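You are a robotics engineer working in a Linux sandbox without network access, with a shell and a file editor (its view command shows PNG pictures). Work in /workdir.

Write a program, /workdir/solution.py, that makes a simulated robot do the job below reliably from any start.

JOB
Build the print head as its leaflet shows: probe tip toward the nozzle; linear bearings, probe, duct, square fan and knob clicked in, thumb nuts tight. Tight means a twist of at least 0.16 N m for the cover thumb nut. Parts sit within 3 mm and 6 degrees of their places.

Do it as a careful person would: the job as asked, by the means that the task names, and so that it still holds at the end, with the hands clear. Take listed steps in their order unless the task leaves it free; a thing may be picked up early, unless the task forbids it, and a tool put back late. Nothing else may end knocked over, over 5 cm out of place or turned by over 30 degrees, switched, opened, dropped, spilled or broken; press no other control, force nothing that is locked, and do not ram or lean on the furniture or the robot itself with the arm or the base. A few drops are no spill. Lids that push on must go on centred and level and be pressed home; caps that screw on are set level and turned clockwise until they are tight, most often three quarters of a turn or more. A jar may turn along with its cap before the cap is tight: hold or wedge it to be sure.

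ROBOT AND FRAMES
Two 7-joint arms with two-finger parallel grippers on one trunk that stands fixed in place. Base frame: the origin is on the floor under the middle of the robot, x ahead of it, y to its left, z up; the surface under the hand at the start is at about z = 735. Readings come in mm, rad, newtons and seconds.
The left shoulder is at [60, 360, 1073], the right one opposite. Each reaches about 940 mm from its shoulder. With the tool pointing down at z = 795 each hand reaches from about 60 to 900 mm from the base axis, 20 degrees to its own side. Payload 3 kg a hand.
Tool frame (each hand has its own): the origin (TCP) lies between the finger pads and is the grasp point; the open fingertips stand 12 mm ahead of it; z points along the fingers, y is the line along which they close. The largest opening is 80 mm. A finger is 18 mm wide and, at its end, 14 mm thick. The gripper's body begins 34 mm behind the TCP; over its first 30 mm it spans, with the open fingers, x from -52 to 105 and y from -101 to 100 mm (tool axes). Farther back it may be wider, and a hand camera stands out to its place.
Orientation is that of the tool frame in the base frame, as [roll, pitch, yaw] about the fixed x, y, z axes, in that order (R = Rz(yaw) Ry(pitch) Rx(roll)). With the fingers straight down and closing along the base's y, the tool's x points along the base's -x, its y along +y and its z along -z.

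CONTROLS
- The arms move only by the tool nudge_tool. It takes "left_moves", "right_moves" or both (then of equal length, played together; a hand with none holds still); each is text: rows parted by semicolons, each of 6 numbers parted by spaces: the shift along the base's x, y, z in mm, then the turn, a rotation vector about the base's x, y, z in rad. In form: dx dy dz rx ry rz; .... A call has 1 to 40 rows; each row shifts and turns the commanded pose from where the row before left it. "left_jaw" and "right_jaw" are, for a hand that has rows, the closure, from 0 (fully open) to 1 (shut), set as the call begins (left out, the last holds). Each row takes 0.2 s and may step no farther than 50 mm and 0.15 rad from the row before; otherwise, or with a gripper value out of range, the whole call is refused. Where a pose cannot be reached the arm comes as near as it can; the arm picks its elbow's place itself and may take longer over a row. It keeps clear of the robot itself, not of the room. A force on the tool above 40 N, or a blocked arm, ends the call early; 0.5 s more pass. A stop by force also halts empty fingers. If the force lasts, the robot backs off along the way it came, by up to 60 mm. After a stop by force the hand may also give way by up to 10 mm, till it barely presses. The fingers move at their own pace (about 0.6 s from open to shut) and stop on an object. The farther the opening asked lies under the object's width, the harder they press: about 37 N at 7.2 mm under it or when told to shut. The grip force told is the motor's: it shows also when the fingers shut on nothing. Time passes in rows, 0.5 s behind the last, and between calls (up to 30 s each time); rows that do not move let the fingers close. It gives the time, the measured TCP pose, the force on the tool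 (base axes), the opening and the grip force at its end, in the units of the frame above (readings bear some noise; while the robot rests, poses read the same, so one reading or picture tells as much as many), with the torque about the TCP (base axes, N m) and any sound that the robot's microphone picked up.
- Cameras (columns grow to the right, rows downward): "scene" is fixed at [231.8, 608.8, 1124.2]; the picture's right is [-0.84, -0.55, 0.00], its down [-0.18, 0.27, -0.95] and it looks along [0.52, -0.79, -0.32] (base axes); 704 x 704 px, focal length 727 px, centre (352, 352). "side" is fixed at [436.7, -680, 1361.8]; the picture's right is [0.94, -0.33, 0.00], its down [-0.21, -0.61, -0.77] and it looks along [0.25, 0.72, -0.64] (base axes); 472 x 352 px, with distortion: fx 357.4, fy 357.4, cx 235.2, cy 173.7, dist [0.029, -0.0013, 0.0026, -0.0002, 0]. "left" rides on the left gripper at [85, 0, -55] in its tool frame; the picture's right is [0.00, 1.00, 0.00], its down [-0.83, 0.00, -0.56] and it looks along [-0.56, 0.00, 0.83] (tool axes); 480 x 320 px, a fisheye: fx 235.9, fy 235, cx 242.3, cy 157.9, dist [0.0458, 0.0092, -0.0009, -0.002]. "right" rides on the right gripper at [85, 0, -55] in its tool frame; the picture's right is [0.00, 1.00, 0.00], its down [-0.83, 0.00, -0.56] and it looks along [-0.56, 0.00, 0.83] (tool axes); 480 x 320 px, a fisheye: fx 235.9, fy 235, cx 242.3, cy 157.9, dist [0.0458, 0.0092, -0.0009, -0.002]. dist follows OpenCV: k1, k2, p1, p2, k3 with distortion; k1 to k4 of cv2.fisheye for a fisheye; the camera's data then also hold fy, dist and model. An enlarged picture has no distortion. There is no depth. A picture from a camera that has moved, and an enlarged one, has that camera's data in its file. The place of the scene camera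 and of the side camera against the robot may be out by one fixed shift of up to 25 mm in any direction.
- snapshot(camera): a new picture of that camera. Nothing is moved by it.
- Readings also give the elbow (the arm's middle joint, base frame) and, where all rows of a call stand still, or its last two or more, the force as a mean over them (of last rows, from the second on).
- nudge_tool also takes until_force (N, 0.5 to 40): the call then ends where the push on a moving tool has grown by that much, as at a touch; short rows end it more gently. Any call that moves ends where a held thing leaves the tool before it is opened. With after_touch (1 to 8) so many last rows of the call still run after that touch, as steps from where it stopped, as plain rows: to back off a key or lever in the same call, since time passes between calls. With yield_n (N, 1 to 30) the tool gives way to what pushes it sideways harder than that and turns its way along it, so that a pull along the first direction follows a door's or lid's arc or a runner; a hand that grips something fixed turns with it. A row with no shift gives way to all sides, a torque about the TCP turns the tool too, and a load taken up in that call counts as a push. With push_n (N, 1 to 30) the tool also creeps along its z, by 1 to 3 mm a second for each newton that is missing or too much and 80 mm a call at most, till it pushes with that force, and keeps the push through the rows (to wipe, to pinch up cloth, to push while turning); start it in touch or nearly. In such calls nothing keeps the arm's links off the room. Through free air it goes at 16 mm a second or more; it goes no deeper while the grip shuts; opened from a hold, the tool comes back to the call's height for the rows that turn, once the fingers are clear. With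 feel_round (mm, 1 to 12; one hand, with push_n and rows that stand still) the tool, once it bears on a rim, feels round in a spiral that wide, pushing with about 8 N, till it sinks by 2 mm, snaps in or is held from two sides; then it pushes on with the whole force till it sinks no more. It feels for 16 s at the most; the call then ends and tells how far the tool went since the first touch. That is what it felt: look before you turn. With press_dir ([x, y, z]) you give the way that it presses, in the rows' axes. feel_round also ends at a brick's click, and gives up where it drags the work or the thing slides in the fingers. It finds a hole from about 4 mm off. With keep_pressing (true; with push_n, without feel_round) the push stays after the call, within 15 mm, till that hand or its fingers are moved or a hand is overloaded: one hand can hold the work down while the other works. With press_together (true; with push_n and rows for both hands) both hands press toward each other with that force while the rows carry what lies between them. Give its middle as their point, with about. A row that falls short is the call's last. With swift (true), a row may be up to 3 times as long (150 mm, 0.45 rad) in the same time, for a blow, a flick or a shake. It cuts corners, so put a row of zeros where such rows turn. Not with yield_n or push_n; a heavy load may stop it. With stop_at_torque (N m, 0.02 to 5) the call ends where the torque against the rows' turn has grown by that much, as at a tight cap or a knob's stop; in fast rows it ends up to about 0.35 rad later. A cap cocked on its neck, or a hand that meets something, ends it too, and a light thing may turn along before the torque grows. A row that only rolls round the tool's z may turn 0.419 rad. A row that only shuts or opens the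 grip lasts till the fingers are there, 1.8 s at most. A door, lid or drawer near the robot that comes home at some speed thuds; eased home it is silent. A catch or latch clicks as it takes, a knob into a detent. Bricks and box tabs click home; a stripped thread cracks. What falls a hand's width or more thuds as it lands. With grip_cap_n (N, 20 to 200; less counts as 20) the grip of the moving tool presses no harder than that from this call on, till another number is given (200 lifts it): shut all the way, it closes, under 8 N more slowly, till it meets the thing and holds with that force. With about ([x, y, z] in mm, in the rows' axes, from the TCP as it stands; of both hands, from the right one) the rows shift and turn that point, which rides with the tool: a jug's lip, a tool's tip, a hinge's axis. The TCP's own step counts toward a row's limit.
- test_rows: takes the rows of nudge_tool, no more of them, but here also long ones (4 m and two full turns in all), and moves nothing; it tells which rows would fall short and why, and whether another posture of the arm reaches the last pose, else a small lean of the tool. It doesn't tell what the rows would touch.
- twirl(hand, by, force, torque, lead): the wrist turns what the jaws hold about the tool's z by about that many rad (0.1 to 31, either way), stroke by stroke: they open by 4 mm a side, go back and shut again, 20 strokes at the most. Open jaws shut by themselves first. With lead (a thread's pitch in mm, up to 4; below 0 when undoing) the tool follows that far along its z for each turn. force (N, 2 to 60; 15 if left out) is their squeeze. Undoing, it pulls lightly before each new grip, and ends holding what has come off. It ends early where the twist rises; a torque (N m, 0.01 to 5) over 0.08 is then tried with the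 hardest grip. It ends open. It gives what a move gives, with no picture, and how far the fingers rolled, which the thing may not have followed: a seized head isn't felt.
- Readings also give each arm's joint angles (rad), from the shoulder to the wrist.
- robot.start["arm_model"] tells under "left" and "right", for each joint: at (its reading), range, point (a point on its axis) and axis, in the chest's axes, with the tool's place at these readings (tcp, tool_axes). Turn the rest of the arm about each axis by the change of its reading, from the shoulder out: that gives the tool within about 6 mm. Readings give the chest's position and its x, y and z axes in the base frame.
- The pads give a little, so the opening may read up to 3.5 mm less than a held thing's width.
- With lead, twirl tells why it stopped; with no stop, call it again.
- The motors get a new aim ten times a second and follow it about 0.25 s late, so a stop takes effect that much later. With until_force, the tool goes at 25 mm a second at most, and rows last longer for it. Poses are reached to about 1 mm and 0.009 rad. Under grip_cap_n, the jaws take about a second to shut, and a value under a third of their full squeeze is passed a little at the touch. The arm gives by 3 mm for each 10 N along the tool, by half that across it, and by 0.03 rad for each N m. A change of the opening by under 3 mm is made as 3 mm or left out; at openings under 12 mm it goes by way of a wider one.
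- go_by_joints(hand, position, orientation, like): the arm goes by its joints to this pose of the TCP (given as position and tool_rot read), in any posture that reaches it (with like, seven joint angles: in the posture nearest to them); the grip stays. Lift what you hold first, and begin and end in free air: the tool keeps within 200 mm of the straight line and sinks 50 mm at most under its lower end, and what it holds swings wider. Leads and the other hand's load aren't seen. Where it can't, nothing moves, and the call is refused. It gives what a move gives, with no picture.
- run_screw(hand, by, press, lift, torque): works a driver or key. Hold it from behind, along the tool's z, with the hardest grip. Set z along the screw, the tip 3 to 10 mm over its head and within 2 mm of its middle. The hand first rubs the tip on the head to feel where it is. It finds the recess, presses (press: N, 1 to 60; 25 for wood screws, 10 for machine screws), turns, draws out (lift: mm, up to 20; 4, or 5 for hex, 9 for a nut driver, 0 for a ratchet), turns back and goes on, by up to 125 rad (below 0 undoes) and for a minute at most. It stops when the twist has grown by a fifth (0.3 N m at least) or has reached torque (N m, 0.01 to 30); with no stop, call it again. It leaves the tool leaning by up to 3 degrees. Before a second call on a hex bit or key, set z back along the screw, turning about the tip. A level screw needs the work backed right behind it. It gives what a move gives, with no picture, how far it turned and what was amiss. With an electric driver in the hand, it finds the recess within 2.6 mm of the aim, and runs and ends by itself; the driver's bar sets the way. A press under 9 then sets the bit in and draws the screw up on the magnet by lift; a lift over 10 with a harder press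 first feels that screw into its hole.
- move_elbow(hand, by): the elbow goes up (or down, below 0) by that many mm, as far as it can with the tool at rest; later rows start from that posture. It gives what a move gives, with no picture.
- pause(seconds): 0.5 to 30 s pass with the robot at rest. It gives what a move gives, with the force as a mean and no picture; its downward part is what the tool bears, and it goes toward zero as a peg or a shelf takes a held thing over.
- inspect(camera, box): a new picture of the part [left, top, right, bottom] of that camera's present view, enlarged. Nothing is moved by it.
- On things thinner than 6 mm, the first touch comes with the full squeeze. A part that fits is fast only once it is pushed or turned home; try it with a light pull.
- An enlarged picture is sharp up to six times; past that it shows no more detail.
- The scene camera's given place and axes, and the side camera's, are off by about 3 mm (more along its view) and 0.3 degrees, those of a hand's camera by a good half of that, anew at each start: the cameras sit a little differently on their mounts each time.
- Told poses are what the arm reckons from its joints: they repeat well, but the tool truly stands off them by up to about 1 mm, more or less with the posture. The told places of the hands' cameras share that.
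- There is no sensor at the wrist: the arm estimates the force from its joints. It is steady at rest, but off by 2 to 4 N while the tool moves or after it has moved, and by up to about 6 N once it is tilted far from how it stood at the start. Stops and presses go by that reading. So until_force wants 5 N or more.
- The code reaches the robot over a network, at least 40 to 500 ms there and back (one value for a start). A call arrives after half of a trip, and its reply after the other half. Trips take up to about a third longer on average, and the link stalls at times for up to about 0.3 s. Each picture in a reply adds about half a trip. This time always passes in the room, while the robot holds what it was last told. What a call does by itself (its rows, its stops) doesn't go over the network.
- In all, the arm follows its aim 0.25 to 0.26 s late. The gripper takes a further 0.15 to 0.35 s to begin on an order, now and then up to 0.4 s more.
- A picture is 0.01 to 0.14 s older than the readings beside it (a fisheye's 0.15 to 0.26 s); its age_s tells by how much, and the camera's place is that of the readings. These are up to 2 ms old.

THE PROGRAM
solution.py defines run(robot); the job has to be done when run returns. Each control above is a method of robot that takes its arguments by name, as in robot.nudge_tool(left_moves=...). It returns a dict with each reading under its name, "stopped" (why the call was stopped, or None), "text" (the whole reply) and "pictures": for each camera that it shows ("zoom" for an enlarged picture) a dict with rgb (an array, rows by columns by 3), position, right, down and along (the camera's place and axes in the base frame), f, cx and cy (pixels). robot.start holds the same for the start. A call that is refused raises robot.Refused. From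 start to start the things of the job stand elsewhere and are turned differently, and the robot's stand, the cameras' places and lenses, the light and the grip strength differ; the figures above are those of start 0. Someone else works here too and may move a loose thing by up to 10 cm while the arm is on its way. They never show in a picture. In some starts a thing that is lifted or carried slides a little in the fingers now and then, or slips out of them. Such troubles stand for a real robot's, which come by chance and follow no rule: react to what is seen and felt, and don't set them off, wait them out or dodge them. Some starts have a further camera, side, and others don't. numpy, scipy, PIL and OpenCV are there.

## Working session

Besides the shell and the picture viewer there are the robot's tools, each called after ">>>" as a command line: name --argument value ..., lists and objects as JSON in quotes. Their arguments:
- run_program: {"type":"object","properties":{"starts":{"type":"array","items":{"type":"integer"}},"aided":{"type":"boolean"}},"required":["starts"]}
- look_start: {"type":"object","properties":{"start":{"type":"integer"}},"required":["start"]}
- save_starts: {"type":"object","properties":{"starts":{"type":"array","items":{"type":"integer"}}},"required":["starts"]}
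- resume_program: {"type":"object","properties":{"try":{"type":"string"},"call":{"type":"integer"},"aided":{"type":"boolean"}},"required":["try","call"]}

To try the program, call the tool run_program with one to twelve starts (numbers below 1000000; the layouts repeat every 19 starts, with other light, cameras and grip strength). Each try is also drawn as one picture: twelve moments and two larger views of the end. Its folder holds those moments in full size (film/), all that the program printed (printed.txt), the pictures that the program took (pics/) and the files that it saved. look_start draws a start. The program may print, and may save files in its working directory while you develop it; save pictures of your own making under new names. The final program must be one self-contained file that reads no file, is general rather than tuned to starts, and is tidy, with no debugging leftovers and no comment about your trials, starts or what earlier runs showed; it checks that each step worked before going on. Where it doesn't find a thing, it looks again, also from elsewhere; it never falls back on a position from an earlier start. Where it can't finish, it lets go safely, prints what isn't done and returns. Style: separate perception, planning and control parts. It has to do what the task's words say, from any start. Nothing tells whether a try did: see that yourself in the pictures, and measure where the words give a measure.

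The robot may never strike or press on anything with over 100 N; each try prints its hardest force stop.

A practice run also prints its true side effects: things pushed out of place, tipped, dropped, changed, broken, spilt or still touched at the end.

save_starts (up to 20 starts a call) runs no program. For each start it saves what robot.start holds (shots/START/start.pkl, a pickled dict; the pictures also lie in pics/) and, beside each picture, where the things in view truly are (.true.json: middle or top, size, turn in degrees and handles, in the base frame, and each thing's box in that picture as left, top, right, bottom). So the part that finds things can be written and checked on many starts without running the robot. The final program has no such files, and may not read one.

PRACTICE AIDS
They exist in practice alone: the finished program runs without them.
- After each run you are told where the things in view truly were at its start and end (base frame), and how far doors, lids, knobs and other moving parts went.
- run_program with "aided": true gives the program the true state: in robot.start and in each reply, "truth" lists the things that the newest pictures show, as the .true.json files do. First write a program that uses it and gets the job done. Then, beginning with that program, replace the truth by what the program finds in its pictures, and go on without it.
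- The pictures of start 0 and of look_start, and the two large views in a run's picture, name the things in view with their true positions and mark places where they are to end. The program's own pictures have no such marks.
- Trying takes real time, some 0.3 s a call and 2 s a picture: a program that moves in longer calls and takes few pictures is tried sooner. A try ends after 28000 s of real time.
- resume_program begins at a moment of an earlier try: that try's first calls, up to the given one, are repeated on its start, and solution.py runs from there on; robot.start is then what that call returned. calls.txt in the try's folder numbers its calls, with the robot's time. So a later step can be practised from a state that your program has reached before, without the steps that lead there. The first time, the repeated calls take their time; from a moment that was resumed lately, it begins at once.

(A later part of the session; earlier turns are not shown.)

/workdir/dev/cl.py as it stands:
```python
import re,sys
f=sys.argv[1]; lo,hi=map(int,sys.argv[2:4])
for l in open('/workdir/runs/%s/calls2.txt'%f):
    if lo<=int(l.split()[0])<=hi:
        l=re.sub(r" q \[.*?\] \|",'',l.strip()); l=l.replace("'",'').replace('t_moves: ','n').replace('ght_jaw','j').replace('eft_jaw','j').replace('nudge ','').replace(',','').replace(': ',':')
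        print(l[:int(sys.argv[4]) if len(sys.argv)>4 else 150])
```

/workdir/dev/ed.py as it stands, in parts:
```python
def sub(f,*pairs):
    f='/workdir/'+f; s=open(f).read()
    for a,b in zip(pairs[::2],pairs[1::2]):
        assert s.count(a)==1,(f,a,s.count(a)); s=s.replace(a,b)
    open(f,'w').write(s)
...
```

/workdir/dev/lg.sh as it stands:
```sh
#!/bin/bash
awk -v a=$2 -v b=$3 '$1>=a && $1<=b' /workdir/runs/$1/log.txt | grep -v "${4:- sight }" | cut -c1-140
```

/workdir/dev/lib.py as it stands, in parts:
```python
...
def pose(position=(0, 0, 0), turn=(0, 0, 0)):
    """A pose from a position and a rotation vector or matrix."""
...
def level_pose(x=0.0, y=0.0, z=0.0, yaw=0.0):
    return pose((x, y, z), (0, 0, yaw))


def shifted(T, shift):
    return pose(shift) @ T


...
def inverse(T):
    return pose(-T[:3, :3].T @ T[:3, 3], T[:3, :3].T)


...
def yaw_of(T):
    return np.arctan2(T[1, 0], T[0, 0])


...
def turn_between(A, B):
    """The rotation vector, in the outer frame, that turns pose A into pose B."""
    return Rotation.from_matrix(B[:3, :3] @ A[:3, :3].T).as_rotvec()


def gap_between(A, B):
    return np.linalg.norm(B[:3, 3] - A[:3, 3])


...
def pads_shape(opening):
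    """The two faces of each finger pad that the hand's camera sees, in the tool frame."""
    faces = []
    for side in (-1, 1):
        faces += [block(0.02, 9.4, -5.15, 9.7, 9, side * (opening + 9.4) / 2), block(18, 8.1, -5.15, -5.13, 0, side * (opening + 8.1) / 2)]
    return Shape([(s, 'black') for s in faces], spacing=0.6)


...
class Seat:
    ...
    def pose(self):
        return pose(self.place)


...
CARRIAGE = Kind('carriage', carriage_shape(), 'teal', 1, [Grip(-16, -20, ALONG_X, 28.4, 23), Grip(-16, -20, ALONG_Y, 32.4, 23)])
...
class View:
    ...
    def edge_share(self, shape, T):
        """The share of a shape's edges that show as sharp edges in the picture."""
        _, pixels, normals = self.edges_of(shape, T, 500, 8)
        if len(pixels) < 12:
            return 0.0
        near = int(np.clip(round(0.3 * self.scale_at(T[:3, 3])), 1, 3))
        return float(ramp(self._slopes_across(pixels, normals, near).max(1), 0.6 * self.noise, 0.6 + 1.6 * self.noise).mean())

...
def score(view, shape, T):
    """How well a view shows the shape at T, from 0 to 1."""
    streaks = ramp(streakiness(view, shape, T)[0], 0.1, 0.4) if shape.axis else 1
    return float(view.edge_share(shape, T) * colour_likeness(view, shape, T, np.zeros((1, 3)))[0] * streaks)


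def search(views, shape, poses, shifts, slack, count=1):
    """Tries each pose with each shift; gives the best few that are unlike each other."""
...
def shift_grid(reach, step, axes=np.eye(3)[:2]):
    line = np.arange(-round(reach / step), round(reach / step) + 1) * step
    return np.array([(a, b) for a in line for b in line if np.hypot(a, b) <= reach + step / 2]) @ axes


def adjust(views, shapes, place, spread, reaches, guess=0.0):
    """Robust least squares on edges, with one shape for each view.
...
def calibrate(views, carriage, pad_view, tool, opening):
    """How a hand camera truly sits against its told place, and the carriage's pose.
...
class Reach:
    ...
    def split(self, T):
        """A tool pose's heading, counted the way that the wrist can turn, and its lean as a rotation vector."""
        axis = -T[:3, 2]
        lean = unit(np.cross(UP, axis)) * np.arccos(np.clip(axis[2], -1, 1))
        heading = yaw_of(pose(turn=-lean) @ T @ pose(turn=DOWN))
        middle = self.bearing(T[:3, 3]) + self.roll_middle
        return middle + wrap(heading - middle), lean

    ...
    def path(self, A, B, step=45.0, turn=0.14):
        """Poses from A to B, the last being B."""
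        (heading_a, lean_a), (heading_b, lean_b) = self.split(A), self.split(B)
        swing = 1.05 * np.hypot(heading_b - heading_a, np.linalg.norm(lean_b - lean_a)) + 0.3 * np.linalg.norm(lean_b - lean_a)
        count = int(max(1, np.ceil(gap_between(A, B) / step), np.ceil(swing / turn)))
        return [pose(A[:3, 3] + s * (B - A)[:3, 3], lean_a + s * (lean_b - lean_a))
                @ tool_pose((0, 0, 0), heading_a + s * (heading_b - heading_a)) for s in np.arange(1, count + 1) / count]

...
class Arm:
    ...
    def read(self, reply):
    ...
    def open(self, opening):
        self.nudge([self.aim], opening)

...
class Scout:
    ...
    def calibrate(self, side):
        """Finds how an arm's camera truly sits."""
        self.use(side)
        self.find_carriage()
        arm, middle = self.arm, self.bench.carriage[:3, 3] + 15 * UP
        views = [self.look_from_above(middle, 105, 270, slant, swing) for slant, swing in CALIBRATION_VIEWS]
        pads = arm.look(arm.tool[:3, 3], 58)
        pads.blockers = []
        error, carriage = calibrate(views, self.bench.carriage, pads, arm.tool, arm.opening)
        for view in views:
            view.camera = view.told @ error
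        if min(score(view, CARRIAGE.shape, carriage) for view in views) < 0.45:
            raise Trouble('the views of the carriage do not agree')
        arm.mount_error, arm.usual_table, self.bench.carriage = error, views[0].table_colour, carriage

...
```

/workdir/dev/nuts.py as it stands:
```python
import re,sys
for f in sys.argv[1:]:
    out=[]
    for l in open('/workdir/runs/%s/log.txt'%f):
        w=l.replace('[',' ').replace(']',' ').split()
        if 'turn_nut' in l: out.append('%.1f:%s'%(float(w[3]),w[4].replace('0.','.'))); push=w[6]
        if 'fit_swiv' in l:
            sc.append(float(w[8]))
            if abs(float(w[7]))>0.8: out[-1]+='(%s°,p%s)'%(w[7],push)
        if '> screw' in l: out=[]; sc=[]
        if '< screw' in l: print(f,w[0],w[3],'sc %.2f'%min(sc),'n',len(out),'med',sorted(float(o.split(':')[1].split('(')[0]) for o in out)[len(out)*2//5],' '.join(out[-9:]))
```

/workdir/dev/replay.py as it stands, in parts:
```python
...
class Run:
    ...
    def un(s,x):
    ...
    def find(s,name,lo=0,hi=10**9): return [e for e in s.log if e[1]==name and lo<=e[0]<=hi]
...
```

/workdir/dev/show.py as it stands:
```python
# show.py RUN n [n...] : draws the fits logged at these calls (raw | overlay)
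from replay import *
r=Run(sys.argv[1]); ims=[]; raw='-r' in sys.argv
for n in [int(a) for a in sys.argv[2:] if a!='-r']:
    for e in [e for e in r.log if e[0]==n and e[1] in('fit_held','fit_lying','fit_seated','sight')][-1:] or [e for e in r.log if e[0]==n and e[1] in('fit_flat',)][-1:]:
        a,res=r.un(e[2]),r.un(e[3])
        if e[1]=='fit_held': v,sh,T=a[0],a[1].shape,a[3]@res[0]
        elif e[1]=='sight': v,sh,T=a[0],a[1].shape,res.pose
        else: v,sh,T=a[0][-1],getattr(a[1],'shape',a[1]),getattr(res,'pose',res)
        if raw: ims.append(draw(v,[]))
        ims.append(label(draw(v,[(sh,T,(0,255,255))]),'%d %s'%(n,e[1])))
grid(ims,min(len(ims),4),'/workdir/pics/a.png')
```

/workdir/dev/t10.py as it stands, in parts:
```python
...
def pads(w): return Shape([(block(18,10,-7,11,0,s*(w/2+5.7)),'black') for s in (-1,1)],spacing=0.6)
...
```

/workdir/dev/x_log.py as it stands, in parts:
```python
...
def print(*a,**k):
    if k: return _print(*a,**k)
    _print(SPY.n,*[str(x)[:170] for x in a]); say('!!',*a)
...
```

```bash
cd /workdir; cd dev; ./lg.sh 033_start76 512 546 | cut -c1-130; python3 cl.py 033_start76 526 546 170; python3 nuts.py 033_start72 033_start77 | cut -c1-200
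```

```text
515 fit_flat [0.4 0.5 0.3][0. 0. 1.] 0.89
515 fit_seated [ 0.8 -0.1  1. ][-0.1 -0.5  0.3] 0.95
515 > mount ======== thumb nut
515 > take thumb nut [654.7 241.5 741.5] 0.87 v6 left g0 f0 lean 0.00 play 14 cost 0.0
519 !! Trying again: the thumb nut is not where it was seen
521 > mount ======== thumb nut
521 > take thumb nut [647.6 239.2 741.5] 0.87 v6 left g0 f0 lean 0.00 play 14 cost 0.0
525 lower 12 False [ 0.1  0.9 -0.8] []
526 fit_closely [ 0.2 -1.5  0.8][0. 0. 0.] 0.36 0.51
527 lower 10 False [-0.2 -0.4 -0.2] []
529 < take 21.4
531 fit_held [-0.   0.7 -0.7][-0.9 -3.1 -0. ] 0.59
532 fit_flat [-1.3  0.   2.1][ 0.   0.  -1.2] 0.84
534 fit_flat [-1.3  0.2  2.5][ 0.   0.  -1.2] 0.93
535 fit_held [-0.   0.6 -0.7][-0.9 -3.  -0. ] 0.59
537 lower 12 True [ 0.  -0.2 12.3] []
538 > screw 
541 lower 12 False [-0.5 -0.1 -0.3] []
544 !! Trying again: the fingers did not close on the thumb nut
546 > mount ======== thumb nut
546 > screw 
526 inspect left
527 t906 l {l_force:10 n12} [648.7 237.6 750.1] F [-1.2 -2.5 1.6] Mz -0.14 w 36.0 0.1
528 t908 l {j:1.0 n1} [648.6 237.7 750.2] F [-1.2 -2.0 1.7] Mz -0.21 w 21.4 34.3
529 t908 l {n2} [649.2 237.6 770.5] F [-0.5 -1.0 0.0] Mz -0.15 w 21.4 34.0
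530 t911 l {n6} [703.5 -8.1 848.1] F [-0.6 -1.3 0.2] Mz -0.15 w 21.4 34.1
531 inspect left
532 inspect left
533 t912 l {n2} [702.5 -9.5 820.1] F [-0.9 -0.4 1.7] Mz -0.17 w 21.4 34.0
534 inspect left
535 inspect left
536 t915 l {n4} [704.0 -9.4 819.5] F [0.2 -2.1 1.5] Mz -0.07 w 21.4 33.8
537 t918 l {l_force:12 n13} [704.0 -9.4 813.9] F [0.2 -1.9 1.4] Mz -0.06 w 21.4 34.6 stopped in row 11 (left hand)
538 t919 l {j:0.68 n1} [704.2 -9.3 814.9] F [0.4 -2.0 0.5] Mz -0.06 w 26.2 0.0
539 t920 l {j:0.6 n1} [704.2 -9.3 814.8] F [0.5 -2.2 0.8] Mz -0.09 w 32.3 0.1
540 t921 l {n1} [704.3 -9.6 815.9] F [0.3 -2.8 -0.1] Mz -0.22 w 32.3 0.1
541 t922 l {l_force:12 n2} [704.2 -9.2 812.1] F [0.7 -3.3 -0.8] Mz -0.14 w 32.3 0.1
542 t923 l {j:0.6 n1} [704.3 -9.2 812.4] F [0.5 -3.5 -0.9] Mz -0.13 w 32.3 0.1
543 t926 l {n10} [704.5 -9.2 812.6] F [-0.8 -0.3 1.1] Mz -0.19 w 32.3 0.0
544 t927 l {j:1.0 n1} [704.4 -9.2 812.6] F [-0.4 0.2 1.4] Mz -0.16 w 0.0 24.8
545 t928 l {j:0.93 n1} [704.3 -9.3 813.7] F [-0.2 0.7 1.9] Mz -0.16 w 6.1 0.0
546 t929 l {n3} [705.0 -9.4 855.6] F [0.2 -0.9 1.0] Mz -0.1 w 6.1 0.1
033_start72 456 False sc 0.72 n 40 med 0.13 39.1:.07 39.1:.31 39.2:.10(-8.8°,p3.2) 39.4:.27(-14.3°,p3.2) 39.4:.26 39.5:.12 39.5:.20 39.5:.22 39.6:.36(-9.4°,p3.1)
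033_start72 564 True sc 0.74 n 27 med 0.11 37.6:.11 37.8:.29 38.1:.42 38.3:.25(-4.9°,p4.0) 38.3:.50 38.4:.47 38.4:.31 38.5:.14 38.5:.27(-1.1°,p3.5)
033_start77 450 True sc 0.64 n 39 med 0.05 38.8:.21 38.9:.19 38.9:.13(-8.8°,p3.5) 39.2:.21(-13.8°,p3.5) 39.2:.18 39.2:.23 39.3:.25 39.3:.29 39.3:.24(-9.1°,p3.4)
033_start77 574 False sc 0.69 n 39 med 0.07 38.8:.15 38.9:.09 38.9:.15(-8.4°,p3.3) 39.2:.12(-13.9°,p3.3) 39.2:.15 39.2:.22 39.3:.20 39.3:.15 39.3:.11(-9.°,p3.2)
```

```bash
cd /workdir/dev; cat > nuts2.py <<'E'
import re,sys
for f in sys.argv[1:]:
    out=[]
    for l in open('/workdir/runs/%s/log.txt'%f):
        w=l.replace('[',' ').replace(']',' ').split()
        if 'turn_nut' in l: out.append('%.1f:%s'%(float(w[3]),w[4].replace('0.','.'))); push=w[6]
        if 'fit_swiv' in l and abs(float(w[7]))>0.8: out[-1]+='(%s°,p%s)'%(w[7],push)
        if '> screw' in l: out=[]
        if '< screw' in l: print(f,w[0],w[3],' '.join(out[8:]))
E
python3 nuts2.py 033_start72 033_start77
```

```text
033_start72 456 False 35.1:.16 35.3:.04 35.6:.28 35.8:-.13 36.1:.14 36.3:.02 36.6:.09 36.8:.20 37.1:.08 37.3:-.04 37.6:.13 37.8:.10 38.1:.31 38.3:.45(-1.4°,p3.5) 38.6:.24(-12.7°,p3.4) 38.6:.09 38.6:.28 38.7:.28 38.7:.19 38.7:.30(-8.2°,p3.6) 39.0:.35(-13.9°,p3.6) 39.0:.23 39.0:.21 39.1:.07 39.1:.31 39.2:.10(-8.8°,p3.2) 39.4:.27(-14.3°,p3.2) 39.4:.26 39.5:.12 39.5:.20 39.5:.22 39.6:.36(-9.4°,p3.1)
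033_start72 564 True 35.1:.20 35.3:.14 35.6:.04 35.8:-.03 36.1:.07 36.3:.06 36.6:.12 36.8:.07 37.1:.12 37.3:.08 37.6:.11 37.8:.29 38.1:.42 38.3:.25(-4.9°,p4.0) 38.3:.50 38.4:.47 38.4:.31 38.5:.14 38.5:.27(-1.1°,p3.5)
033_start77 450 True 35.1:.04 35.3:.05 35.6:.05 35.8:.02 36.1:.03 36.3:.04 36.6:.02 36.8:.05 37.1:.10 37.3:.03 37.6:.28 37.8:.02 38.1:.21 38.3:.09(-11.1°,p3.6) 38.3:.02 38.4:.11 38.4:.09 38.5:.14 38.5:.21(-9.1°,p3.4) 38.7:.17(-12.9°,p3.4) 38.8:.26 38.8:.12 38.8:.21 38.9:.19 38.9:.13(-8.8°,p3.5) 39.2:.21(-13.8°,p3.5) 39.2:.18 39.2:.23 39.3:.25 39.3:.29 39.3:.24(-9.1°,p3.4)
033_start77 574 False 35.1:-.03 35.3:-.10 35.6:-.11 35.8:-.13 36.1:.03 36.3:.00 36.6:-.07 36.8:-.04 37.1:.00 37.3:.12 37.6:.04 37.8:.07 38.1:.23 38.3:.14(-5.9°,p3.9) 38.3:.08 38.4:.08 38.4:.11 38.5:.03 38.5:.16(-6.6°,p3.4) 38.7:.18(-13.8°,p3.4) 38.8:.21 38.8:.22 38.8:.15 38.9:.09 38.9:.15(-8.4°,p3.3) 39.2:.12(-13.9°,p3.3) 39.2:.15 39.2:.22 39.3:.20 39.3:.15 39.3:.11(-9.°,p3.2)
```

```bash
cd /workdir/dev; cat > nuts3.py <<'E'
import re,sys,glob,numpy as np,collections
curve=collections.defaultdict(list); rows=[]
for pat in sys.argv[1:]:
  for d in sorted(glob.glob('/workdir/runs/%s*'%pat)):
    calls={int(l.split()[0]):l for l in open(d+'/calls2.txt')}
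    for l in open(d+'/log.txt'):
        w=l.replace('[',' ').replace(']',' ').split()
        if '> screw' in l: out=[]
        if 'turn_nut' in l:
            c=calls[int(w[0])]; fz=float(re.search(r'F \[.*?, .*?, (.*?)\]',c).group(1)); g=float(re.search(r' w \S+ (\S+)',c).group(1))
            out.append([float(w[3]),float(w[4]),float(w[6]),0,fz,g])
        if 'fit_swiv' in l and abs(float(w[7]))>0.9: out[-1][3]=-np.radians(float(w[7]))
        if '< screw' in l:
            a=np.array(out); base=a[a[:,0]<37.4,1].mean(); sd=a[a[:,0]<37.4,1].std()
            k=next((i for i in range(len(a)) if a[i,3]>0.03),len(a)-5)
            for r in a[:k]:
                if r[0]>36.7: curve[round(r[0]*4-.24)/4+.06].append(r[1]-base)
            rows.append((d[-11:],base,sd,len(a)-k,a[k:,1].mean()-base,a[k:,2].mean(),a[k:,4].mean(),a[-1,5],a[-1,0]-a[:,3].sum(),np.degrees(a[:,3].sum())))
for k in sorted(curve): print('%.2f n%d %.3f +- %.3f'%(k,len(curve[k]),np.mean(curve[k]),np.std(curve[k])))
for r in sorted(rows,key=lambda r:r[5]): print('%s base %5.2f sd %.2f n%2d twist %.2f push %.1f Fz %4.1f grip %.0f net %.2f turn %.0f'%r)
a=np.array([r[1:] for r in rows]); print(np.polyfit(a[:,4],a[:,3],1),np.polyfit(a[:,4],a[:,7],1),np.corrcoef(a[:,3],a[:,7])[0,1])
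E
python3 nuts3.py 032 033; python3 show.py 033_start76 519 526 535
```

```text
36.81 n46 -0.002 +- 0.085
37.06 n46 0.008 +- 0.076
37.31 n46 -0.005 +- 0.085
37.56 n46 0.062 +- 0.100
37.81 n46 0.095 +- 0.076
38.06 n46 0.197 +- 0.098
38.31 n29 0.270 +- 0.100
38.56 n9 0.296 +- 0.061
38.81 n1 0.318 +- 0.000
033_start79 base -0.00 sd 0.07 n 6 twist 0.28 push 3.1 Fz  5.4 grip 27 net 38.30 turn 10
032_start65 base  0.03 sd 0.05 n 6 twist 0.19 push 3.1 Fz  4.7 grip 31 net 38.53 turn 12
032_start65 base -0.08 sd 0.08 n 6 twist 0.27 push 3.2 Fz  6.4 grip 31 net 38.56 turn 24
033_start72 base  0.09 sd 0.11 n18 twist 0.14 push 3.3 Fz  5.7 grip 28 net 38.38 turn 69
032_start67 base  0.03 sd 0.06 n 6 twist 0.23 push 3.4 Fz  7.2 grip 33 net 38.52 turn 12
033_start77 base -0.00 sd 0.08 n18 twist 0.14 push 3.4 Fz  6.7 grip 28 net 38.32 turn 58
033_start77 base  0.04 sd 0.03 n18 twist 0.13 push 3.4 Fz  5.9 grip 28 net 38.20 turn 65
032_start60 base -0.12 sd 0.06 n12 twist 0.16 push 3.5 Fz  8.8 grip 29 net 38.74 turn 24
032_start60 base -0.06 sd 0.08 n 6 twist 0.29 push 3.5 Fz  9.0 grip 29 net 38.39 turn 20
032_start58 base -0.00 sd 0.06 n 1 twist 0.29 push 3.5 Fz  6.9 grip 30 net 38.42 turn 4
032_start67 base -0.01 sd 0.08 n 6 twist 0.20 push 3.5 Fz  6.5 grip 33 net 38.48 turn 14
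033_start75 base -0.00 sd 0.09 n 6 twist 0.21 push 3.6 Fz  8.7 grip 33 net 38.24 turn 14
033_start72 base  0.10 sd 0.09 n 6 twist 0.22 push 3.8 Fz  7.0 grip 28 net 38.35 turn 7
033_start79 base  0.07 sd 0.09 n 6 twist 0.35 push 3.8 Fz  8.5 grip 27 net 38.22 turn 15
033_start70 base -0.04 sd 0.12 n12 twist 0.27 push 3.9 Fz  4.8 grip 36 net 38.28 turn 36
033_start74 base  0.00 sd 0.08 n 6 twist 0.34 push 4.0 Fz  6.4 grip 33 net 38.46 turn 16
033_start75 base  0.00 sd 0.06 n 6 twist 0.23 push 4.0 Fz  8.3 grip 33 net 38.10 turn 22
033_start80 base -0.06 sd 0.07 n 6 twist 0.30 push 4.0 Fz  7.6 grip 33 net 38.34 turn 8
033_start71 base  0.01 sd 0.09 n 6 twist 0.18 push 4.0 Fz  5.3 grip 36 net 38.59 turn 22
033_start69 base  0.11 sd 0.07 n 6 twist 0.23 push 4.2 Fz  6.1 grip 33 net 38.25 turn 13
032_start58 base  0.05 sd 0.07 n 6 twist 0.18 push 4.3 Fz  6.6 grip 30 net 38.14 turn 19
032_start61 base  0.02 sd 0.08 n 6 twist 0.24 push 4.3 Fz  7.3 grip 40 net 38.49 turn 14
033_start69 base  0.12 sd 0.10 n 6 twist 0.16 push 4.3 Fz  8.8 grip 33 net 38.35 turn 22
033_start74 base  0.04 sd 0.08 n 6 twist 0.23 push 4.3 Fz  7.9 grip 33 net 38.43 turn 3
032_start61 base -0.04 sd 0.09 n 6 twist 0.29 push 4.3 Fz  8.5 grip 40 net 38.39 turn 19
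032_start59 base  0.06 sd 0.07 n 6 twist 0.29 push 4.4 Fz  8.8 grip 44 net 38.30 turn 10
032_start66 base -0.08 sd 0.10 n 6 twist 0.31 push 4.4 Fz  9.5 grip 34 net 38.52 turn 12
032_start66 base -0.02 sd 0.10 n 5 twist 0.29 push 4.4 Fz 10.4 grip 34 net 38.23 turn 0
033_start78 base -0.00 sd 0.07 n 7 twist 0.29 push 4.4 Fz  7.9 grip 33 net 38.34 turn 22
033_start78 base -0.07 sd 0.09 n 6 twist 0.29 push 4.6 Fz  8.5 grip 33 net 38.52 turn 12
032_start63 base  0.00 sd 0.07 n 1 twist 0.46 push 4.6 Fz  8.1 grip 37 net 38.43 turn 3
032_start64 base -0.02 sd 0.06 n 1 twist 0.31 push 4.6 Fz 11.9 grip 40 net 38.61 turn 7
032_start57 base  0.06 sd 0.09 n 6 twist 0.25 push 4.6 Fz  7.7 grip 36 net 38.21 turn 16
032_start62 base  0.01 sd 0.05 n 6 twist 0.30 push 4.8 Fz  8.8 grip 36 net 38.36 turn 21
032_start59 base  0.08 sd 0.05 n 6 twist 0.27 push 4.9 Fz  8.3 grip 44 net 38.26 turn 12
032_start68 base -0.03 sd 0.09 n 6 twist 0.34 push 4.9 Fz 11.7 grip 36 net 38.35 turn 7
032_start57 base  0.08 sd 0.09 n18 twist 0.20 push 4.9 Fz  7.2 grip 36 net 38.25 turn 62
033_start71 base -0.08 sd 0.07 n 6 twist 0.25 push 4.9 Fz  9.4 grip 37 net 38.46 turn 15
033_start80 base -0.04 sd 0.06 n 6 twist 0.29 push 5.0 Fz  9.7 grip 32 net 38.29 turn 11
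032_start68 base -0.03 sd 0.14 n 7 twist 0.24 push 5.0 Fz 10.4 grip 36 net 38.31 turn 24
033_start70 base -0.06 sd 0.13 n 6 twist 0.21 push 5.0 Fz  6.6 grip 36 net 38.17 turn 18
032_start62 base  0.03 sd 0.04 n 6 twist 0.21 push 5.0 Fz  9.2 grip 35 net 38.27 turn 12
032_start63 base  0.04 sd 0.06 n18 twist 0.16 push 5.2 Fz  9.4 grip 37 net 38.41 turn 53
032_start64 base -0.03 sd 0.04 n 6 twist 0.36 push 5.2 Fz 10.2 grip 40 net 38.33 turn 8
033_start73 base  0.05 sd 0.06 n 5 twist 0.32 push 5.3 Fz 13.4 grip 39 net 38.23 turn 0
033_start73 base  0.02 sd 0.04 n 1 twist 0.23 push 5.3 Fz 11.6 grip 39 net 38.37 turn 6
[0.02902744 0.12956032] [-0.04855309 38.56892951] 0.018107673250330154
```

View /workdir/pics/a.png

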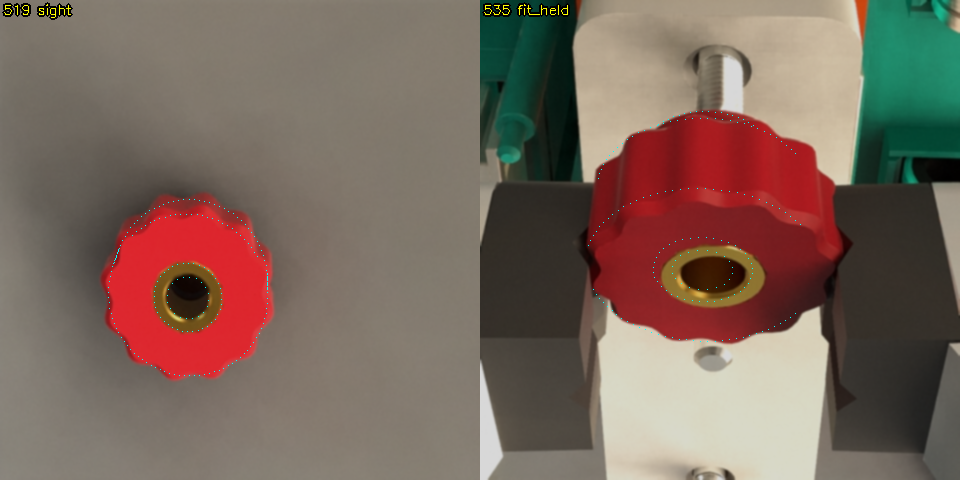

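```bash
cd /workdir/dev; grep -E "calibrate|> take|fit_closely|!!" ../runs/033_start76/log.txt | head -62 | cut -c1-100 | sed 's/ g. f. lean/ /; s/ play.*//'; grep -h calibrate ../runs/033_start7[0-3]/log.txt ../runs/032_start57/log.txt
```

```text
13 calibrate [ 2.6  1.3 -0. ][ 0.1 -0.6  0.2] [775.3 -65.5 739.4]
26 calibrate [ 1.2 -2.6  1.6][-0.1 -0.   0.2] [772.6 -65.4 735.1]
66 > take bearing [624.9  -2.1 742.5] 0.90 v3 right  0.00
73 fit_closely [ 0.1  0.1 -0.3][-0.  -0.  -0.4] 0.98 0.98
82 > take duct [622.9 -67.3 746.5] 0.90 v3 left  0.00
89 fit_closely [-0.1 -2.7 -0.6][-0.   0.   0.3] 0.27 0.60
98 > take carriage [772.6 -65.4 767. ] 0.00 v1 right  0.00
107 fit_closely [-0.  -0.1 -0.1][-0.  0. -0.] 0.94 0.89
115 > take probe [ 613.4 -318.5  741. ] 0.57 v2 right  0.00
120 fit_closely [ 0.3 -0.2 -0.6][-0.   0.  -0.2] 0.83 0.73
151 > take bearing [518.1  -9.6 742.5] 1.00 v2 right  0.00
156 fit_closely [-0.1 -0.1 -0.4][ 0.   0.  -0.4] 0.92 0.97
174 > take bearing [501.2 -62.  742.5] 0.93 v2 right  0.00
179 fit_closely [-0.  -1.4 -0.4][ 0.   0.  -0.7] 0.74 0.14
183 !! Trying again: the bearing is not where it was seen
187 > take bearing [534.3 -20.8 742.5] 0.98 v2 right  0.00
192 fit_closely [-0.1 -0.3 -0.4][0. 0. 1.] 0.96 0.95
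210 > take duct [593.1 185.4 746.5] 1.00 v2 left  0.00
218 fit_closely [ 1.5 -1.5  1.1][-0.   0.   0.7] 0.28 0.65
232 !! Trying again: the duct slid in the fingers
234 > take duct [593.1 185.4 746.5] 1.00 v2 right  0.00
241 fit_closely [ 0.4 -0.  -0.2][-0.  -0.  -0.1] 0.92 0.93
259 > take blower [ 720.3 -280.9  742.4] 0.78 v3 right  0.00
265 fit_closely [ 0.2  0.  -0.8][-0.  -0.  -0.3] 0.83 0.83
274 > take blower [518.1 -54.6 742.4] 1.00 v2 right  0.00
279 fit_closely [-0.2  0.  -1.2][-0.   0.  -0.2] 0.79 0.79
298 > take hot end [ 535.6 -344.6  742.9] 0.88 v2 right  0.00
303 fit_closely [ 0.   0.2 -0.9][0.  0.  0.2] 0.94 0.94
320 > take motor [670.7 136.  763.5] 0.91 v4 left  0.00
326 !! Trying again: the motor is not where it was seen
328 > take motor [665.5 132.7 763.5] 0.91 v4 left  0.00
333 fit_closely [-0.6 -0.5  0.6][-0.  -0.  -0.2] 0.78 0.66
399 > take extruder body [544.1  45.2 743.8] 0.91 v2 right  0.00
406 fit_closely [ 0.1 -0.1 -0.9][-0.   0.   0.1] 0.89 0.92
423 > take idler wheel [577.7 117.7 740. ] 0.96 v5 right  0.00
429 fit_closely [-0.4  0.4 -0.4][ 0. -0.  0.] 0.80 0.97
447 > take drive gear [655.7  77.1 742. ] 0.93 v5 right  0.00
452 fit_closely [-0.1 -0.  -0. ][-0. -0. -0.] 0.84 0.87
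467 > take cover [807.7 245.  738.5] 0.86 v6 left  -0.15
474 fit_closely [ 0.3 -0.   2.1][ 0.  -0.  -0.2] 0.74 0.55
488 !! Trying again: the cover slid in the fingers
490 > take cover [593.1 140.4 738.5] 1.00 v2 right  0.00
497 fit_closely [-0.1  0.5  0. ][-0. -0. -0.] 0.90 0.96
515 > take thumb nut [654.7 241.5 741.5] 0.87 v6 left  0.00
519 !! Trying again: the thumb nut is not where it was seen
521 > take thumb nut [647.6 239.2 741.5] 0.87 v6 left  0.00
526 fit_closely [ 0.2 -1.5  0.8][0. 0. 0.] 0.36 0.51
544 !! Trying again: the fingers did not close on the thumb nut
552 !! Trying again: the fingers did not close on the thumb nut
560 !! Trying again: the fingers did not close on the thumb nut
568 !! Trying again: the fingers did not close on the thumb nut
576 !! Trying again: the fingers did not close on the thumb nut
584 !! Trying again: the fingers did not close on the thumb nut
592 !! Trying again: the fingers did not close on the thumb nut
600 !! Trying again: the fingers did not close on the thumb nut
608 !! Trying again: the fingers did not close on the thumb nut
616 !! Trying again: the fingers did not close on the thumb nut
624 !! Trying again: the fingers did not close on the thumb nut
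632 !! Trying again: the fingers did not close on the thumb nut
640 !! Gave up: the fingers did not close on the thumb nut
643 !! Not mounted: thumb nut, thumb nut, knob, square fan
13 calibrate [-0.2 -1.2 -1.7][ 0.1  0.1 -0. ] [779.  -14.  735.6]
28 calibrate [-0.3 -1.7  2.9][-0.1 -0.3  0. ] [778.9 -13.9 735. ]
13 calibrate [-1.7 -1.4  2.3][ 0.  -0.  -0.1] [554.4  -1.3 735.7]
26 calibrate [-1.9  0.4  1.1][ 0. -0.  0.] [553.   -0.9 735.1]
13 calibrate [-2.  -0.1  0.2][-0.1  0.1 -0.1] [521.   13.5 734.5]
26 calibrate [-0.4 -1.9  4.1][-0.1  0.  -0. ] [522.1  14.  735.3]
13 calibrate [ 0.3  0.6 -1.7][ 0.1 -0.1 -0. ] [526.2  84.9 735.4]
26 calibrate [0.  0.1 0.2][ 0.1  0.  -0. ] [526.5  85.  735.6]
13 calibrate [ 2.1  1.3 -0.9][-0.   0.1  0.1] [772.4 -66.3 735.6]
26 calibrate [ 0.6 -0.4  3.1][0.1 0.1 0.1] [773.6 -65.7 735.4]
```

```bash
cd /workdir/dev; ./lg.sh 033_start76 455 521 xxxx | cut -c1-90; grep -n "^def calibrate" -A42 ../src/3*.py | cut -d- -f3- | cut -c1-170
```

```text
455 < take 13.3
457 fit_held [-0.  -0.  -0.2][0.  1.3 0. ] 0.74
458 fit_flat [-0.4 -0.2  0.2][ 0.  0. -0.] 0.87
460 fit_flat [ 0.1  0.3 -0.1][0.  0.  0.1] 0.82
461 fit_held [-0.  -0.1 -0.2][-0.7  1.3  0. ] 0.64
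463 lower 12 True [1.2 0.6 6.6] []
467 fit_flat [ 0.6 -0.4  0.1][ 0.  0. -1.] 0.85
467 fit_seated [ 0.1 -0.2  0. ][-0.1 -0.3  0. ] 0.38
467 > mount ======== cover
467 > take cover [807.7 245.  738.5] 0.86 v6 left g0 f0 lean -0.15 play 14 cost 0.5
471 sight cover 0.50 [803.1 247.5 738.5]
473 lower 12 False [-0.6  0.9 -1.4] []
474 fit_closely [ 0.3 -0.   2.1][ 0.  -0.  -0.2] 0.74 0.55
475 lower 10 False [ 0.1 -0.1 -0.7] []
477 < take 31.3
479 fit_held [ 1.5  1.7 -2.8][0.1 0.2 0.8] 0.89
480 fit_flat [-0.2  0.   1.8][ 0.   0.  -0.2] 0.69
481 > lay_down [593.1 140.4 735. ]
484 fit_held [-0. -0. -0.][ 0. -0.  0.] 0.89
486 lower 8 True [ 1.  -0.6  9. ] []
488 !! Trying again: the cover slid in the fingers
490 > mount ======== cover
490 > take cover [593.1 140.4 738.5] 1.00 v2 right g0 f1 lean 0.00 play 14 cost 0.0
494 sight cover 0.93 [591.3 139.8 738.5]
496 lower 12 False [ 1.  -0.6  0.3] []
497 fit_closely [-0.1  0.5  0. ][-0. -0. -0.] 0.90 0.96
498 lower 10 False [ 1.  -0.  -0.5] []
500 < take 31.3
502 fit_held [0.1 0.  0.1][0.5 0.1 0.1] 0.91
503 fit_flat [-0.6 -0.1 -1.9][0.  0.  0.5] 0.94
505 fit_flat [-0.  -0.1 -0.2][ 0.  0. -0.] 0.88
506 fit_held [0.2 0.1 0.1][0.4 0.  0.1] 0.89
511 lower 12 False [-0.3 -0.2  7.2] []
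515 fit_flat [0.4 0.5 0.3][0. 0. 1.] 0.89
515 fit_seated [ 0.8 -0.1  1. ][-0.1 -0.5  0.3] 0.95
515 > mount ======== thumb nut
515 > take thumb nut [654.7 241.5 741.5] 0.87 v6 left g0 f0 lean 0.00 play 14 cost 0.0
519 sight thumb nut 0.71 [647.6 239.2 741.5]
519 !! Trying again: the thumb nut is not where it was seen
521 > mount ======== thumb nut
521 > take thumb nut [647.6 239.2 741.5] 0.87 v6 left g0 f0 lean 0.00 play 14 cost 0.0
../src/30_view.py:290:def calibrate(views, carriage, pad_view, tool, opening):
    """How a hand camera truly sits against its told place, and the carriage's pose.

    It takes views of the carriage from several sides and one of the hand's own pads.
    """
    def place(x):
        error = pose(x[4:7], x[7:10])
        things = [shifted(carriage @ level_pose(*x[:4]), sag) for sag in x[16:].reshape(-1, 3)] + [tool @ pose(x[10:13], x[13:16])]
        return [view.camera @ inverse(view.told @ error) @ T for view, T in zip(views + [pad_view], things)]

    spread = [5, 5, 0.7, 0.05, 2, 2, 4] + [0.005] * 3 + [0.05] * 3 + [0.001] * 3 + [0.25] * 3 * len(views)
    shapes = [CARRIAGE.shape] * len(views) + [pads_shape(opening)]
    x = adjust(views, shapes, place, spread, (6, 5, 4, 3, 2, 1.4))
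    x = adjust(views + [pad_view], shapes, place, spread, (3, 2.5, 2, 1.4, 1.0, 0.7), x)
    return pose(x[4:7], x[7:10]), carriage @ level_pose(*x[:4])
```

```bash
cd /workdir/dev; cat replay.py | head -40; sed -n '/^def score/,/^def refine/p' ../src/30_view.py | cut -c1-170; sed -n '/^def sight_carriage/,/^def fit_flat/p' ../src/32_find.py;  ./lg.sh 033_start76 0 26
```

```text
from common import *
import json
class Run:
    def __init__(s,name):
        s.dir=glob.glob('/workdir/runs/%s'%name)[0]; s.log=pickle.load(open(s.dir+'/log.pkl','rb')); s.cache={}
        s.start=int(s.dir.split('start')[1])
    def rgb(s,n):
        fs=sorted((f for f in glob.glob(s.dir+'/pics/*.png') if '/000_' not in f[len(s.dir):]),key=lambda f:int(os.path.basename(f).split('_')[0]))
        ns=[int(l.split()[0]) for l in open(s.dir+'/calls2.txt') if ' inspe' in l or ' snaps' in l]
        return cv2.imread(fs[ns.index(n)-len(ns)])[...,::-1]
    def un(s,x):
        if isinstance(x,dict) and 'view' in x:
            p=dict(x['view']); p['rgb']=s.rgb(p['n']); v=View(p,x['err'],s.un(x['blockers']),x['told'],x['usual']); v.n=p['n']; return v
        if isinstance(x,tuple) and len(x) and isinstance(x[0],str):
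            t=x[0]
            if t=='shape': return KIND.get(x[1],CARRIAGE).shape if isinstance(x[1],str) else hand_shape(x[1])
            if t=='kind': return KIND.get(x[1])
            if t=='grip': return Grip(**x[1])
            if t=='seat': return SEATS[x[1]]
            if t=='sighting': return Sighting(KIND.get(x[1]),*x[2:])
            if t=='bench': return Bench(x[1],s.un(x[2]),s.un(x[3]),*x[4:])
        if isinstance(x,list): return [s.un(y) for y in x]
        return x
    def find(s,name,lo=0,hi=10**9): return [e for e in s.log if e[1]==name and lo<=e[0]<=hi]
    def get(s,name,n,k=0):
        e=s.find(name,n,n)[k]; return s.un(e[2]),s.un(e[3])
    def reaches(s):
        st=pickle.load(open('/workdir/shots/%d/start.pkl'%(s.start%19),'rb'))
        return {side:Reach(pose(st['chest position'],np.array(st['chest axes']).T),st['arm_model'][side]) for side in ('left','right')}
def plan_map(bench,z=0.6):
    im=np.full((int(1000*z),int(1300*z),3),255,np.uint8)
    px=lambda p:np.c_[(650-p[:,1])*z,(1100-p[:,0])*z].round().astype(int)
    c=bench.clutter[np.argsort(bench.clutter[:,2])]
    for p,h in zip(px(c),c[:,2]-TABLE_Z):
        cv2.circle(im,tuple(map(int,p)),2,tuple(int(v) for v in cv2.applyColorMap(np.uint8([[min(255,max(h,0))]]),cv2.COLORMAP_JET)[0,0,::-1]),-1)
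    for name,sh,T in [('',CARRIAGE.shape,bench.carriage)]+[(p.kind.name[:4]+'%d'%p.views,p.kind.shape,p.pose) for p in bench.loose]:
        q=px(apply(T,sh.corners)); cv2.polylines(im,[cv2.convexHull(q.astype(np.int32))],True,(0,0,0),1); cv2.putText(im,name,tuple(map(int,q.max(0))),0,0.35,(0,0,0),1)
    return im
def score(view, shape, T):
    """How well a view shows the shape at T, from 0 to 1."""
    streaks = ramp(streakiness(view, shape, T)[0], 0.1, 0.4) if shape.axis else 1
    return float(view.edge_share(shape, T) * colour_likeness(view, shape, T, np.zeros((1, 3)))[0] * streaks)


def search(views, shape, poses, shifts, slack, count=1):
    """Tries each pose with each shift; gives the best few that are unlike each other."""
    ranked = []
    for T in poses:
        merit = sum(likeness(view, shape, T, shifts, slack) for view in views)
        ranked.append((merit.max(), shifted(T, shifts[merit.argmax()])))
    best = []
    for _, T in sorted(ranked, key=lambda item: -item[0]):
        if len(best) < count and all(angle_between(T, B) > 0.15 or gap_between(T, B) > 4 for B in best):
            best.append(T)
    return best


def shift_grid(reach, step, axes=np.eye(3)[:2]):
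    line = np.arange(-round(reach / step), round(reach / step) + 1) * step
    return np.array([(a, b) for a in line for b in line if np.hypot(a, b) <= reach + step / 2]) @ axes


def adjust(views, shapes, place, spread, reaches, guess=0.0):
    """Robust least squares on edges, with one shape for each view.

    place(x) gives each shape's pose, and `spread` how far each unknown is expected to be from 0.
    """
    spread = np.asarray(spread, float)
    x = guess / spread
    for reach in reaches:
        matches = [view.match_edges(shape, T, reach) for view, shape, T in zip(views, shapes, place(x * spread))]
        trust = np.concatenate([weights * 40 / max(len(weights), 80) for *_, weights in matches]) / 0.07 ** 2

        def misfit(x):
            return np.concatenate([np.sum((view.project(apply(T, points)) - pixels) * normals, 1)
                                   for view, T, (points, pixels, normals, _) in zip(views, place(x * spread), matches)])

        start = misfit(x)
        slopes = np.array([(misfit(x + 1e-3 * e) - start) / 1e-3 for e in np.eye(len(x))]).T
        step = np.zeros(len(x))
        for _ in range(5):
            weights = trust / (1 + ((start + slopes @ step) / (0.35 * reach)) ** 2) ** 2
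            step = -np.linalg.solve(slopes.T @ (slopes * weights[:, None]) + np.eye(len(x)), slopes.T @ (weights * start) + x)
        x = x + step
    return x * spread


def refine(views, shape, T, spread, frame=None, reaches=(2.0, 1.4, 1.0, 0.7, 0.5)):
def sight_carriage(view, kind, near):
    """The carriage, with what is built on it, where the most teal shows round a point."""
    pixels = np.argwhere(view.colours['teal'][::3, ::3] > 0.5)[:, ::-1] * 3
    points = view.on_level(pixels, TABLE_Z + 8)
    for radius in (170, 130, 110, 110, 110):
        close = points[np.linalg.norm((points - near)[:, :2], axis=1) < radius]
        if len(close) < 30:
            return Sighting(kind, pose(near))
        near = np.append(cv2.minAreaRect(np.float32(close[:, :2]))[0], TABLE_Z) if radius < 130 else close.mean(0)
    return sight(view, kind, near)


def fit_flat(views, shape, T):
4 sight_carriage 0.97 [778.1 -66.8 735. ]
13 calibrate [ 2.6  1.3 -0. ][ 0.1 -0.6  0.2] [775.3 -65.5 739.4]
17 sight_carriage 0.94 [774.7 -65.7 735. ]
26 calibrate [ 1.2 -2.6  1.6][-0.1 -0.   0.2] [772.6 -65.4 735.1]
```

```bash
cd /workdir/dev; cat > t29.py <<'E'
from replay import *
import sys
from multiprocessing import Pool
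np.set_printoptions(precision=1,suppress=True,linewidth=200)
def one(a):
    name,k=a
    r=Run(name); e=r.find('calibrate')[k]; (views,car,pads,tool,op),(err0,c0)=r.un(e[2]),r.un(e[3])
    err,c=calibrate(views,car,pads,tool,op)
    for v in views+[pads]: v.camera=v.told@err
    sc=[score(v,CARRIAGE.shape,c) for v in views]
    return min(sc),'%s %d guess off %s z %.1f err %s %s changed %.1f scores %s pads %.2f'%(name,k,(car-c)[:2,3],c[2,3]-735,err[:3,3],np.degrees(turn_between(np.eye(4),err)),gap_between(err,err0),' '.join('%.2f'%s for s in sc),pads.edge_share(pads_shape(op),tool))
names=[os.path.basename(d) for p in sys.argv[2:] for d in sorted(glob.glob('/workdir/runs/%s*'%p))]
with Pool(8) as p: res=p.map(one,[(n,k) for n in names for k in (0,1)])
res.sort()
for s,t in res[:int(sys.argv[1])]: print(t)
print(len(res),np.percentile([s for s,t in res],[10,50,90])*100, 'max |z|',sorted(abs(float(t.split(' z ')[1].split()[0])) for s,t in res)[-4:],'changed',sorted(float(t.split('changed ')[1].split()[0]) for s,t in res)[-6:])
E
nproc; time OMP_NUM_THREADS=1 python3 t29.py 10 027 032 033
```

```text
2
033_start76 0 guess off [ 2.8 -1.3] z 4.4 err [ 2.6  1.3 -0. ] [ 0.1 -0.6  0.2] changed 0.0 scores 0.90 0.85 0.85 0.54 pads 0.36
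032_start63 0 guess off [2.1 0.9] z 1.0 err [-1.8 -1.2  1.8] [-0.1  0.1  0. ] changed 0.0 scores 0.78 0.90 0.92 0.91 pads 0.83
032_start66 1 guess off [0.9 0.5] z 0.8 err [-0.6 -1.8  1.1] [-0.2  0.   0.2] changed 0.0 scores 0.95 0.90 0.80 0.93 pads 0.85
032_start57 0 guess off [-2.1  0.1] z 0.6 err [ 2.1  1.3 -0.9] [-0.   0.1  0.1] changed 0.0 scores 0.83 0.92 0.90 0.87 pads 0.92
032_start64 0 guess off [-0.9  0.5] z 0.2 err [ 0.2 -0.5 -0.7] [ 0.1 -0.   0.2] changed 0.0 scores 0.84 0.90 0.94 0.91 pads 0.92
033_start71 1 guess off [-0.8  2.2] z 0.1 err [-1.9  0.4  1.1] [ 0. -0.  0.] changed 0.0 scores 0.86 0.87 0.90 0.93 pads 0.90
032_start65 0 guess off [-0.8  2.3] z 0.6 err [-0.3  0.2  0.7] [-0.2 -0.2  0. ] changed 0.0 scores 0.87 0.90 0.92 0.91 pads 0.91
027_start38 1 guess off [-1.6  1. ] z 0.3 err [-0.8 -0.2 -4.6] [-0.1 -0.1 -0. ] changed 0.0 scores 0.90 0.89 0.88 0.88 pads 0.88
033_start72 0 guess off [0.9 2. ] z -0.5 err [-2.  -0.1  0.2] [-0.1  0.1 -0.1] changed 0.0 scores 0.89 0.88 0.94 0.94 pads 0.93
033_start70 0 guess off [ 2.1 -1.3] z 0.6 err [-0.2 -1.2 -1.7] [ 0.1  0.1 -0. ] changed 0.0 scores 0.88 0.92 0.95 0.95 pads 0.91
72 [87.7 91.1 93.2] max |z| [0.9, 1.0, 1.1, 4.4] changed [0.0, 0.0, 0.0, 0.0, 0.0, 0.0]
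real	0m33.972s
user	1m4.469s
sys	0m1.800s
```

```bash
cd /workdir/dev; cp lib.py lib_old.py; python3 - <<'E'
from ed import *
s=open('/workdir/src/30_view.py').read()
i=s.index('def calibrate(')
s=s[:i]+'''def fit_mount(views, carriage, pad_view, tool, opening):
    """The camera's error and the carriage's pose that fit the views best, near a guess at the latter, and how well they fit."""
    def place(x):
        error = pose(x[4:7], x[7:10])
        things = [shifted(carriage @ level_pose(*x[:4]), sag) for sag in x[16:].reshape(-1, 3)] + [tool @ pose(x[10:13], x[13:16])]
        return [view.camera @ inverse(view.told @ error) @ T for view, T in zip(views + [pad_view], things)]

    spread = [5, 5, 0.7, 0.05, 2, 2, 4] + [0.005] * 3 + [0.05] * 3 + [0.001] * 3 + [0.25] * 3 * len(views)
    shapes = [CARRIAGE.shape] * len(views) + [pads_shape(opening)]
    x = adjust(views, shapes, place, spread, (6, 5, 4, 3, 2, 1.4))
    x = adjust(views + [pad_view], shapes, place, spread, (3, 2.5, 2, 1.4, 1.0, 0.7), x)
    merit = min(view.edge_share(shape, T) for view, shape, T in zip(views + [pad_view], shapes, place(x)))
    return pose(x[4:7], x[7:10]), carriage @ level_pose(*x[:4]), merit


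def calibrate(views, carriage, pad_view, tool, opening):
    """How a hand camera truly sits against its told place, the carriage's pose, and how well they fit.

    It takes views of the carriage from several sides and one of the hand's own pads.
    """
    guesses = [search([view], CARRIAGE.shape, [carriage], shift_grid(14, 1), 1.2)[0] for view in views]
    fits = [fit_mount(views, guess, pad_view, tool, opening) for guess in guesses + [np.mean(guesses, axis=0)]]
    return max(fits, key=lambda fit: fit[2])


'''
open('/workdir/src/30_view.py','w').write(s)
sub('src/55_hands.py',
"""        error, carriage = calibrate(views, self.bench.carriage, pads, arm.tool, arm.opening)
        for view in views:
            view.camera = view.told @ error
        if min(score(view, CARRIAGE.shape, carriage) for view in views) < 0.45:
""","""        error, carriage, merit = calibrate(views, self.bench.carriage, pads, arm.tool, arm.opening)
        if merit < 0.6:
""")
E
cd ..; dev/build.sh dev/x_log.py; cd dev; cat > t29.py <<'E'
from replay import *
import sys,time
from multiprocessing import Pool
np.set_printoptions(precision=1,suppress=True,linewidth=200)
def one(a):
    name,k=a; rng=np.random.default_rng(abs(hash(a))%10**6)
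    r=Run(name); e=r.find('calibrate')[k]; (views,car,pads,tool,op),(err0,c0,*_)=r.un(e[2]),r.un(e[3])
    t=time.process_time(); err,c,m=calibrate(views,car,pads,tool,op); t=time.process_time()-t
    out='%s %d z %.1f err %s %s changed %.1f merit %.2f t %.1f'%(name,k,c[2,3]-735,err[:3,3],np.degrees(turn_between(np.eye(4),err)),gap_between(err,err0),m,t)
    E=pose(rng.normal(size=3)*(2.5,2.5,4.5),rng.normal(size=3)*0.004)
    for v in views+[pads]: v.told=v.told@err@inverse(E); v.camera=v.told
    g=level_pose(*(c[:2,3]+rng.normal(size=2)*4),735,yaw_of(c)+rng.normal()*0.005)
    o=fit_mount(views,g,pads,tool,op); n=calibrate(views,g,pads,tool,op)
    return m,out,gap_between(err,err0),gap_between(o[0],E),o[2],gap_between(n[0],E),n[2],E[:3,3]
names=[os.path.basename(d) for p in sys.argv[2:] for d in sorted(glob.glob('/workdir/runs/%s*'%p))]
with Pool(2) as p: res=p.map(one,[(n,k) for n in names for k in (0,1)])
res.sort(key=lambda r:r[0])
for r in res[:int(sys.argv[1])]+[r for r in res if r[2]>0.4]: print(r[1])
print('old wrong',[(round(r[3],1),round(r[4],2)) for r in res if r[3]>0.6])
print('new wrong',[(round(r[5],1),round(r[6],2),r[7]) for r in res if r[5]>0.6])
E
time OMP_NUM_THREADS=1 timeout 570 python3 t29.py 4 032 033 | sed 's/np.float..//g'
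```

```text
032_start62 0 z -0.0 err [-0.2 -0.5  1.1] [ 0.1  0.2 -0. ] changed 0.0 merit 0.81 t 3.1
032_start63 0 z 1.0 err [-1.8 -1.2  1.8] [-0.1  0.1  0. ] changed 0.0 merit 0.83 t 2.9
033_start72 1 z 0.3 err [-0.4 -1.9  4.1] [-0.1  0.  -0. ] changed 0.0 merit 0.84 t 2.2
032_start66 1 z 0.8 err [-0.6 -1.8  1.1] [-0.2  0.   0.2] changed 0.0 merit 0.86 t 3.0
033_start76 0 z 0.1 err [ 0.1 -3.2  2.3] [ 0.2 -0.2 -0.2] changed 5.6 merit 0.88 t 3.0
old wrong [((5.9), 0.43), ((0.8), 0.61), ((8.4), 0.32), ((5.2), 0.41), ((4.3), 0.45), ((2.4), 0.38), ((4.5), 0.37), ((1.9), 0.55), ((4.0), 0.24), ((5.0), 0.43), ((6.9), 0.44), ((6.4), 0.38), ((5.0), 0.35), ((0.7), 0.52), ((5.0), 0.39)]
new wrong [((4.6), 0.44, array([-2.4,  6.5,  4.5]))]
real	2m23.210s
user	4m42.043s
sys	0m0.467s
```

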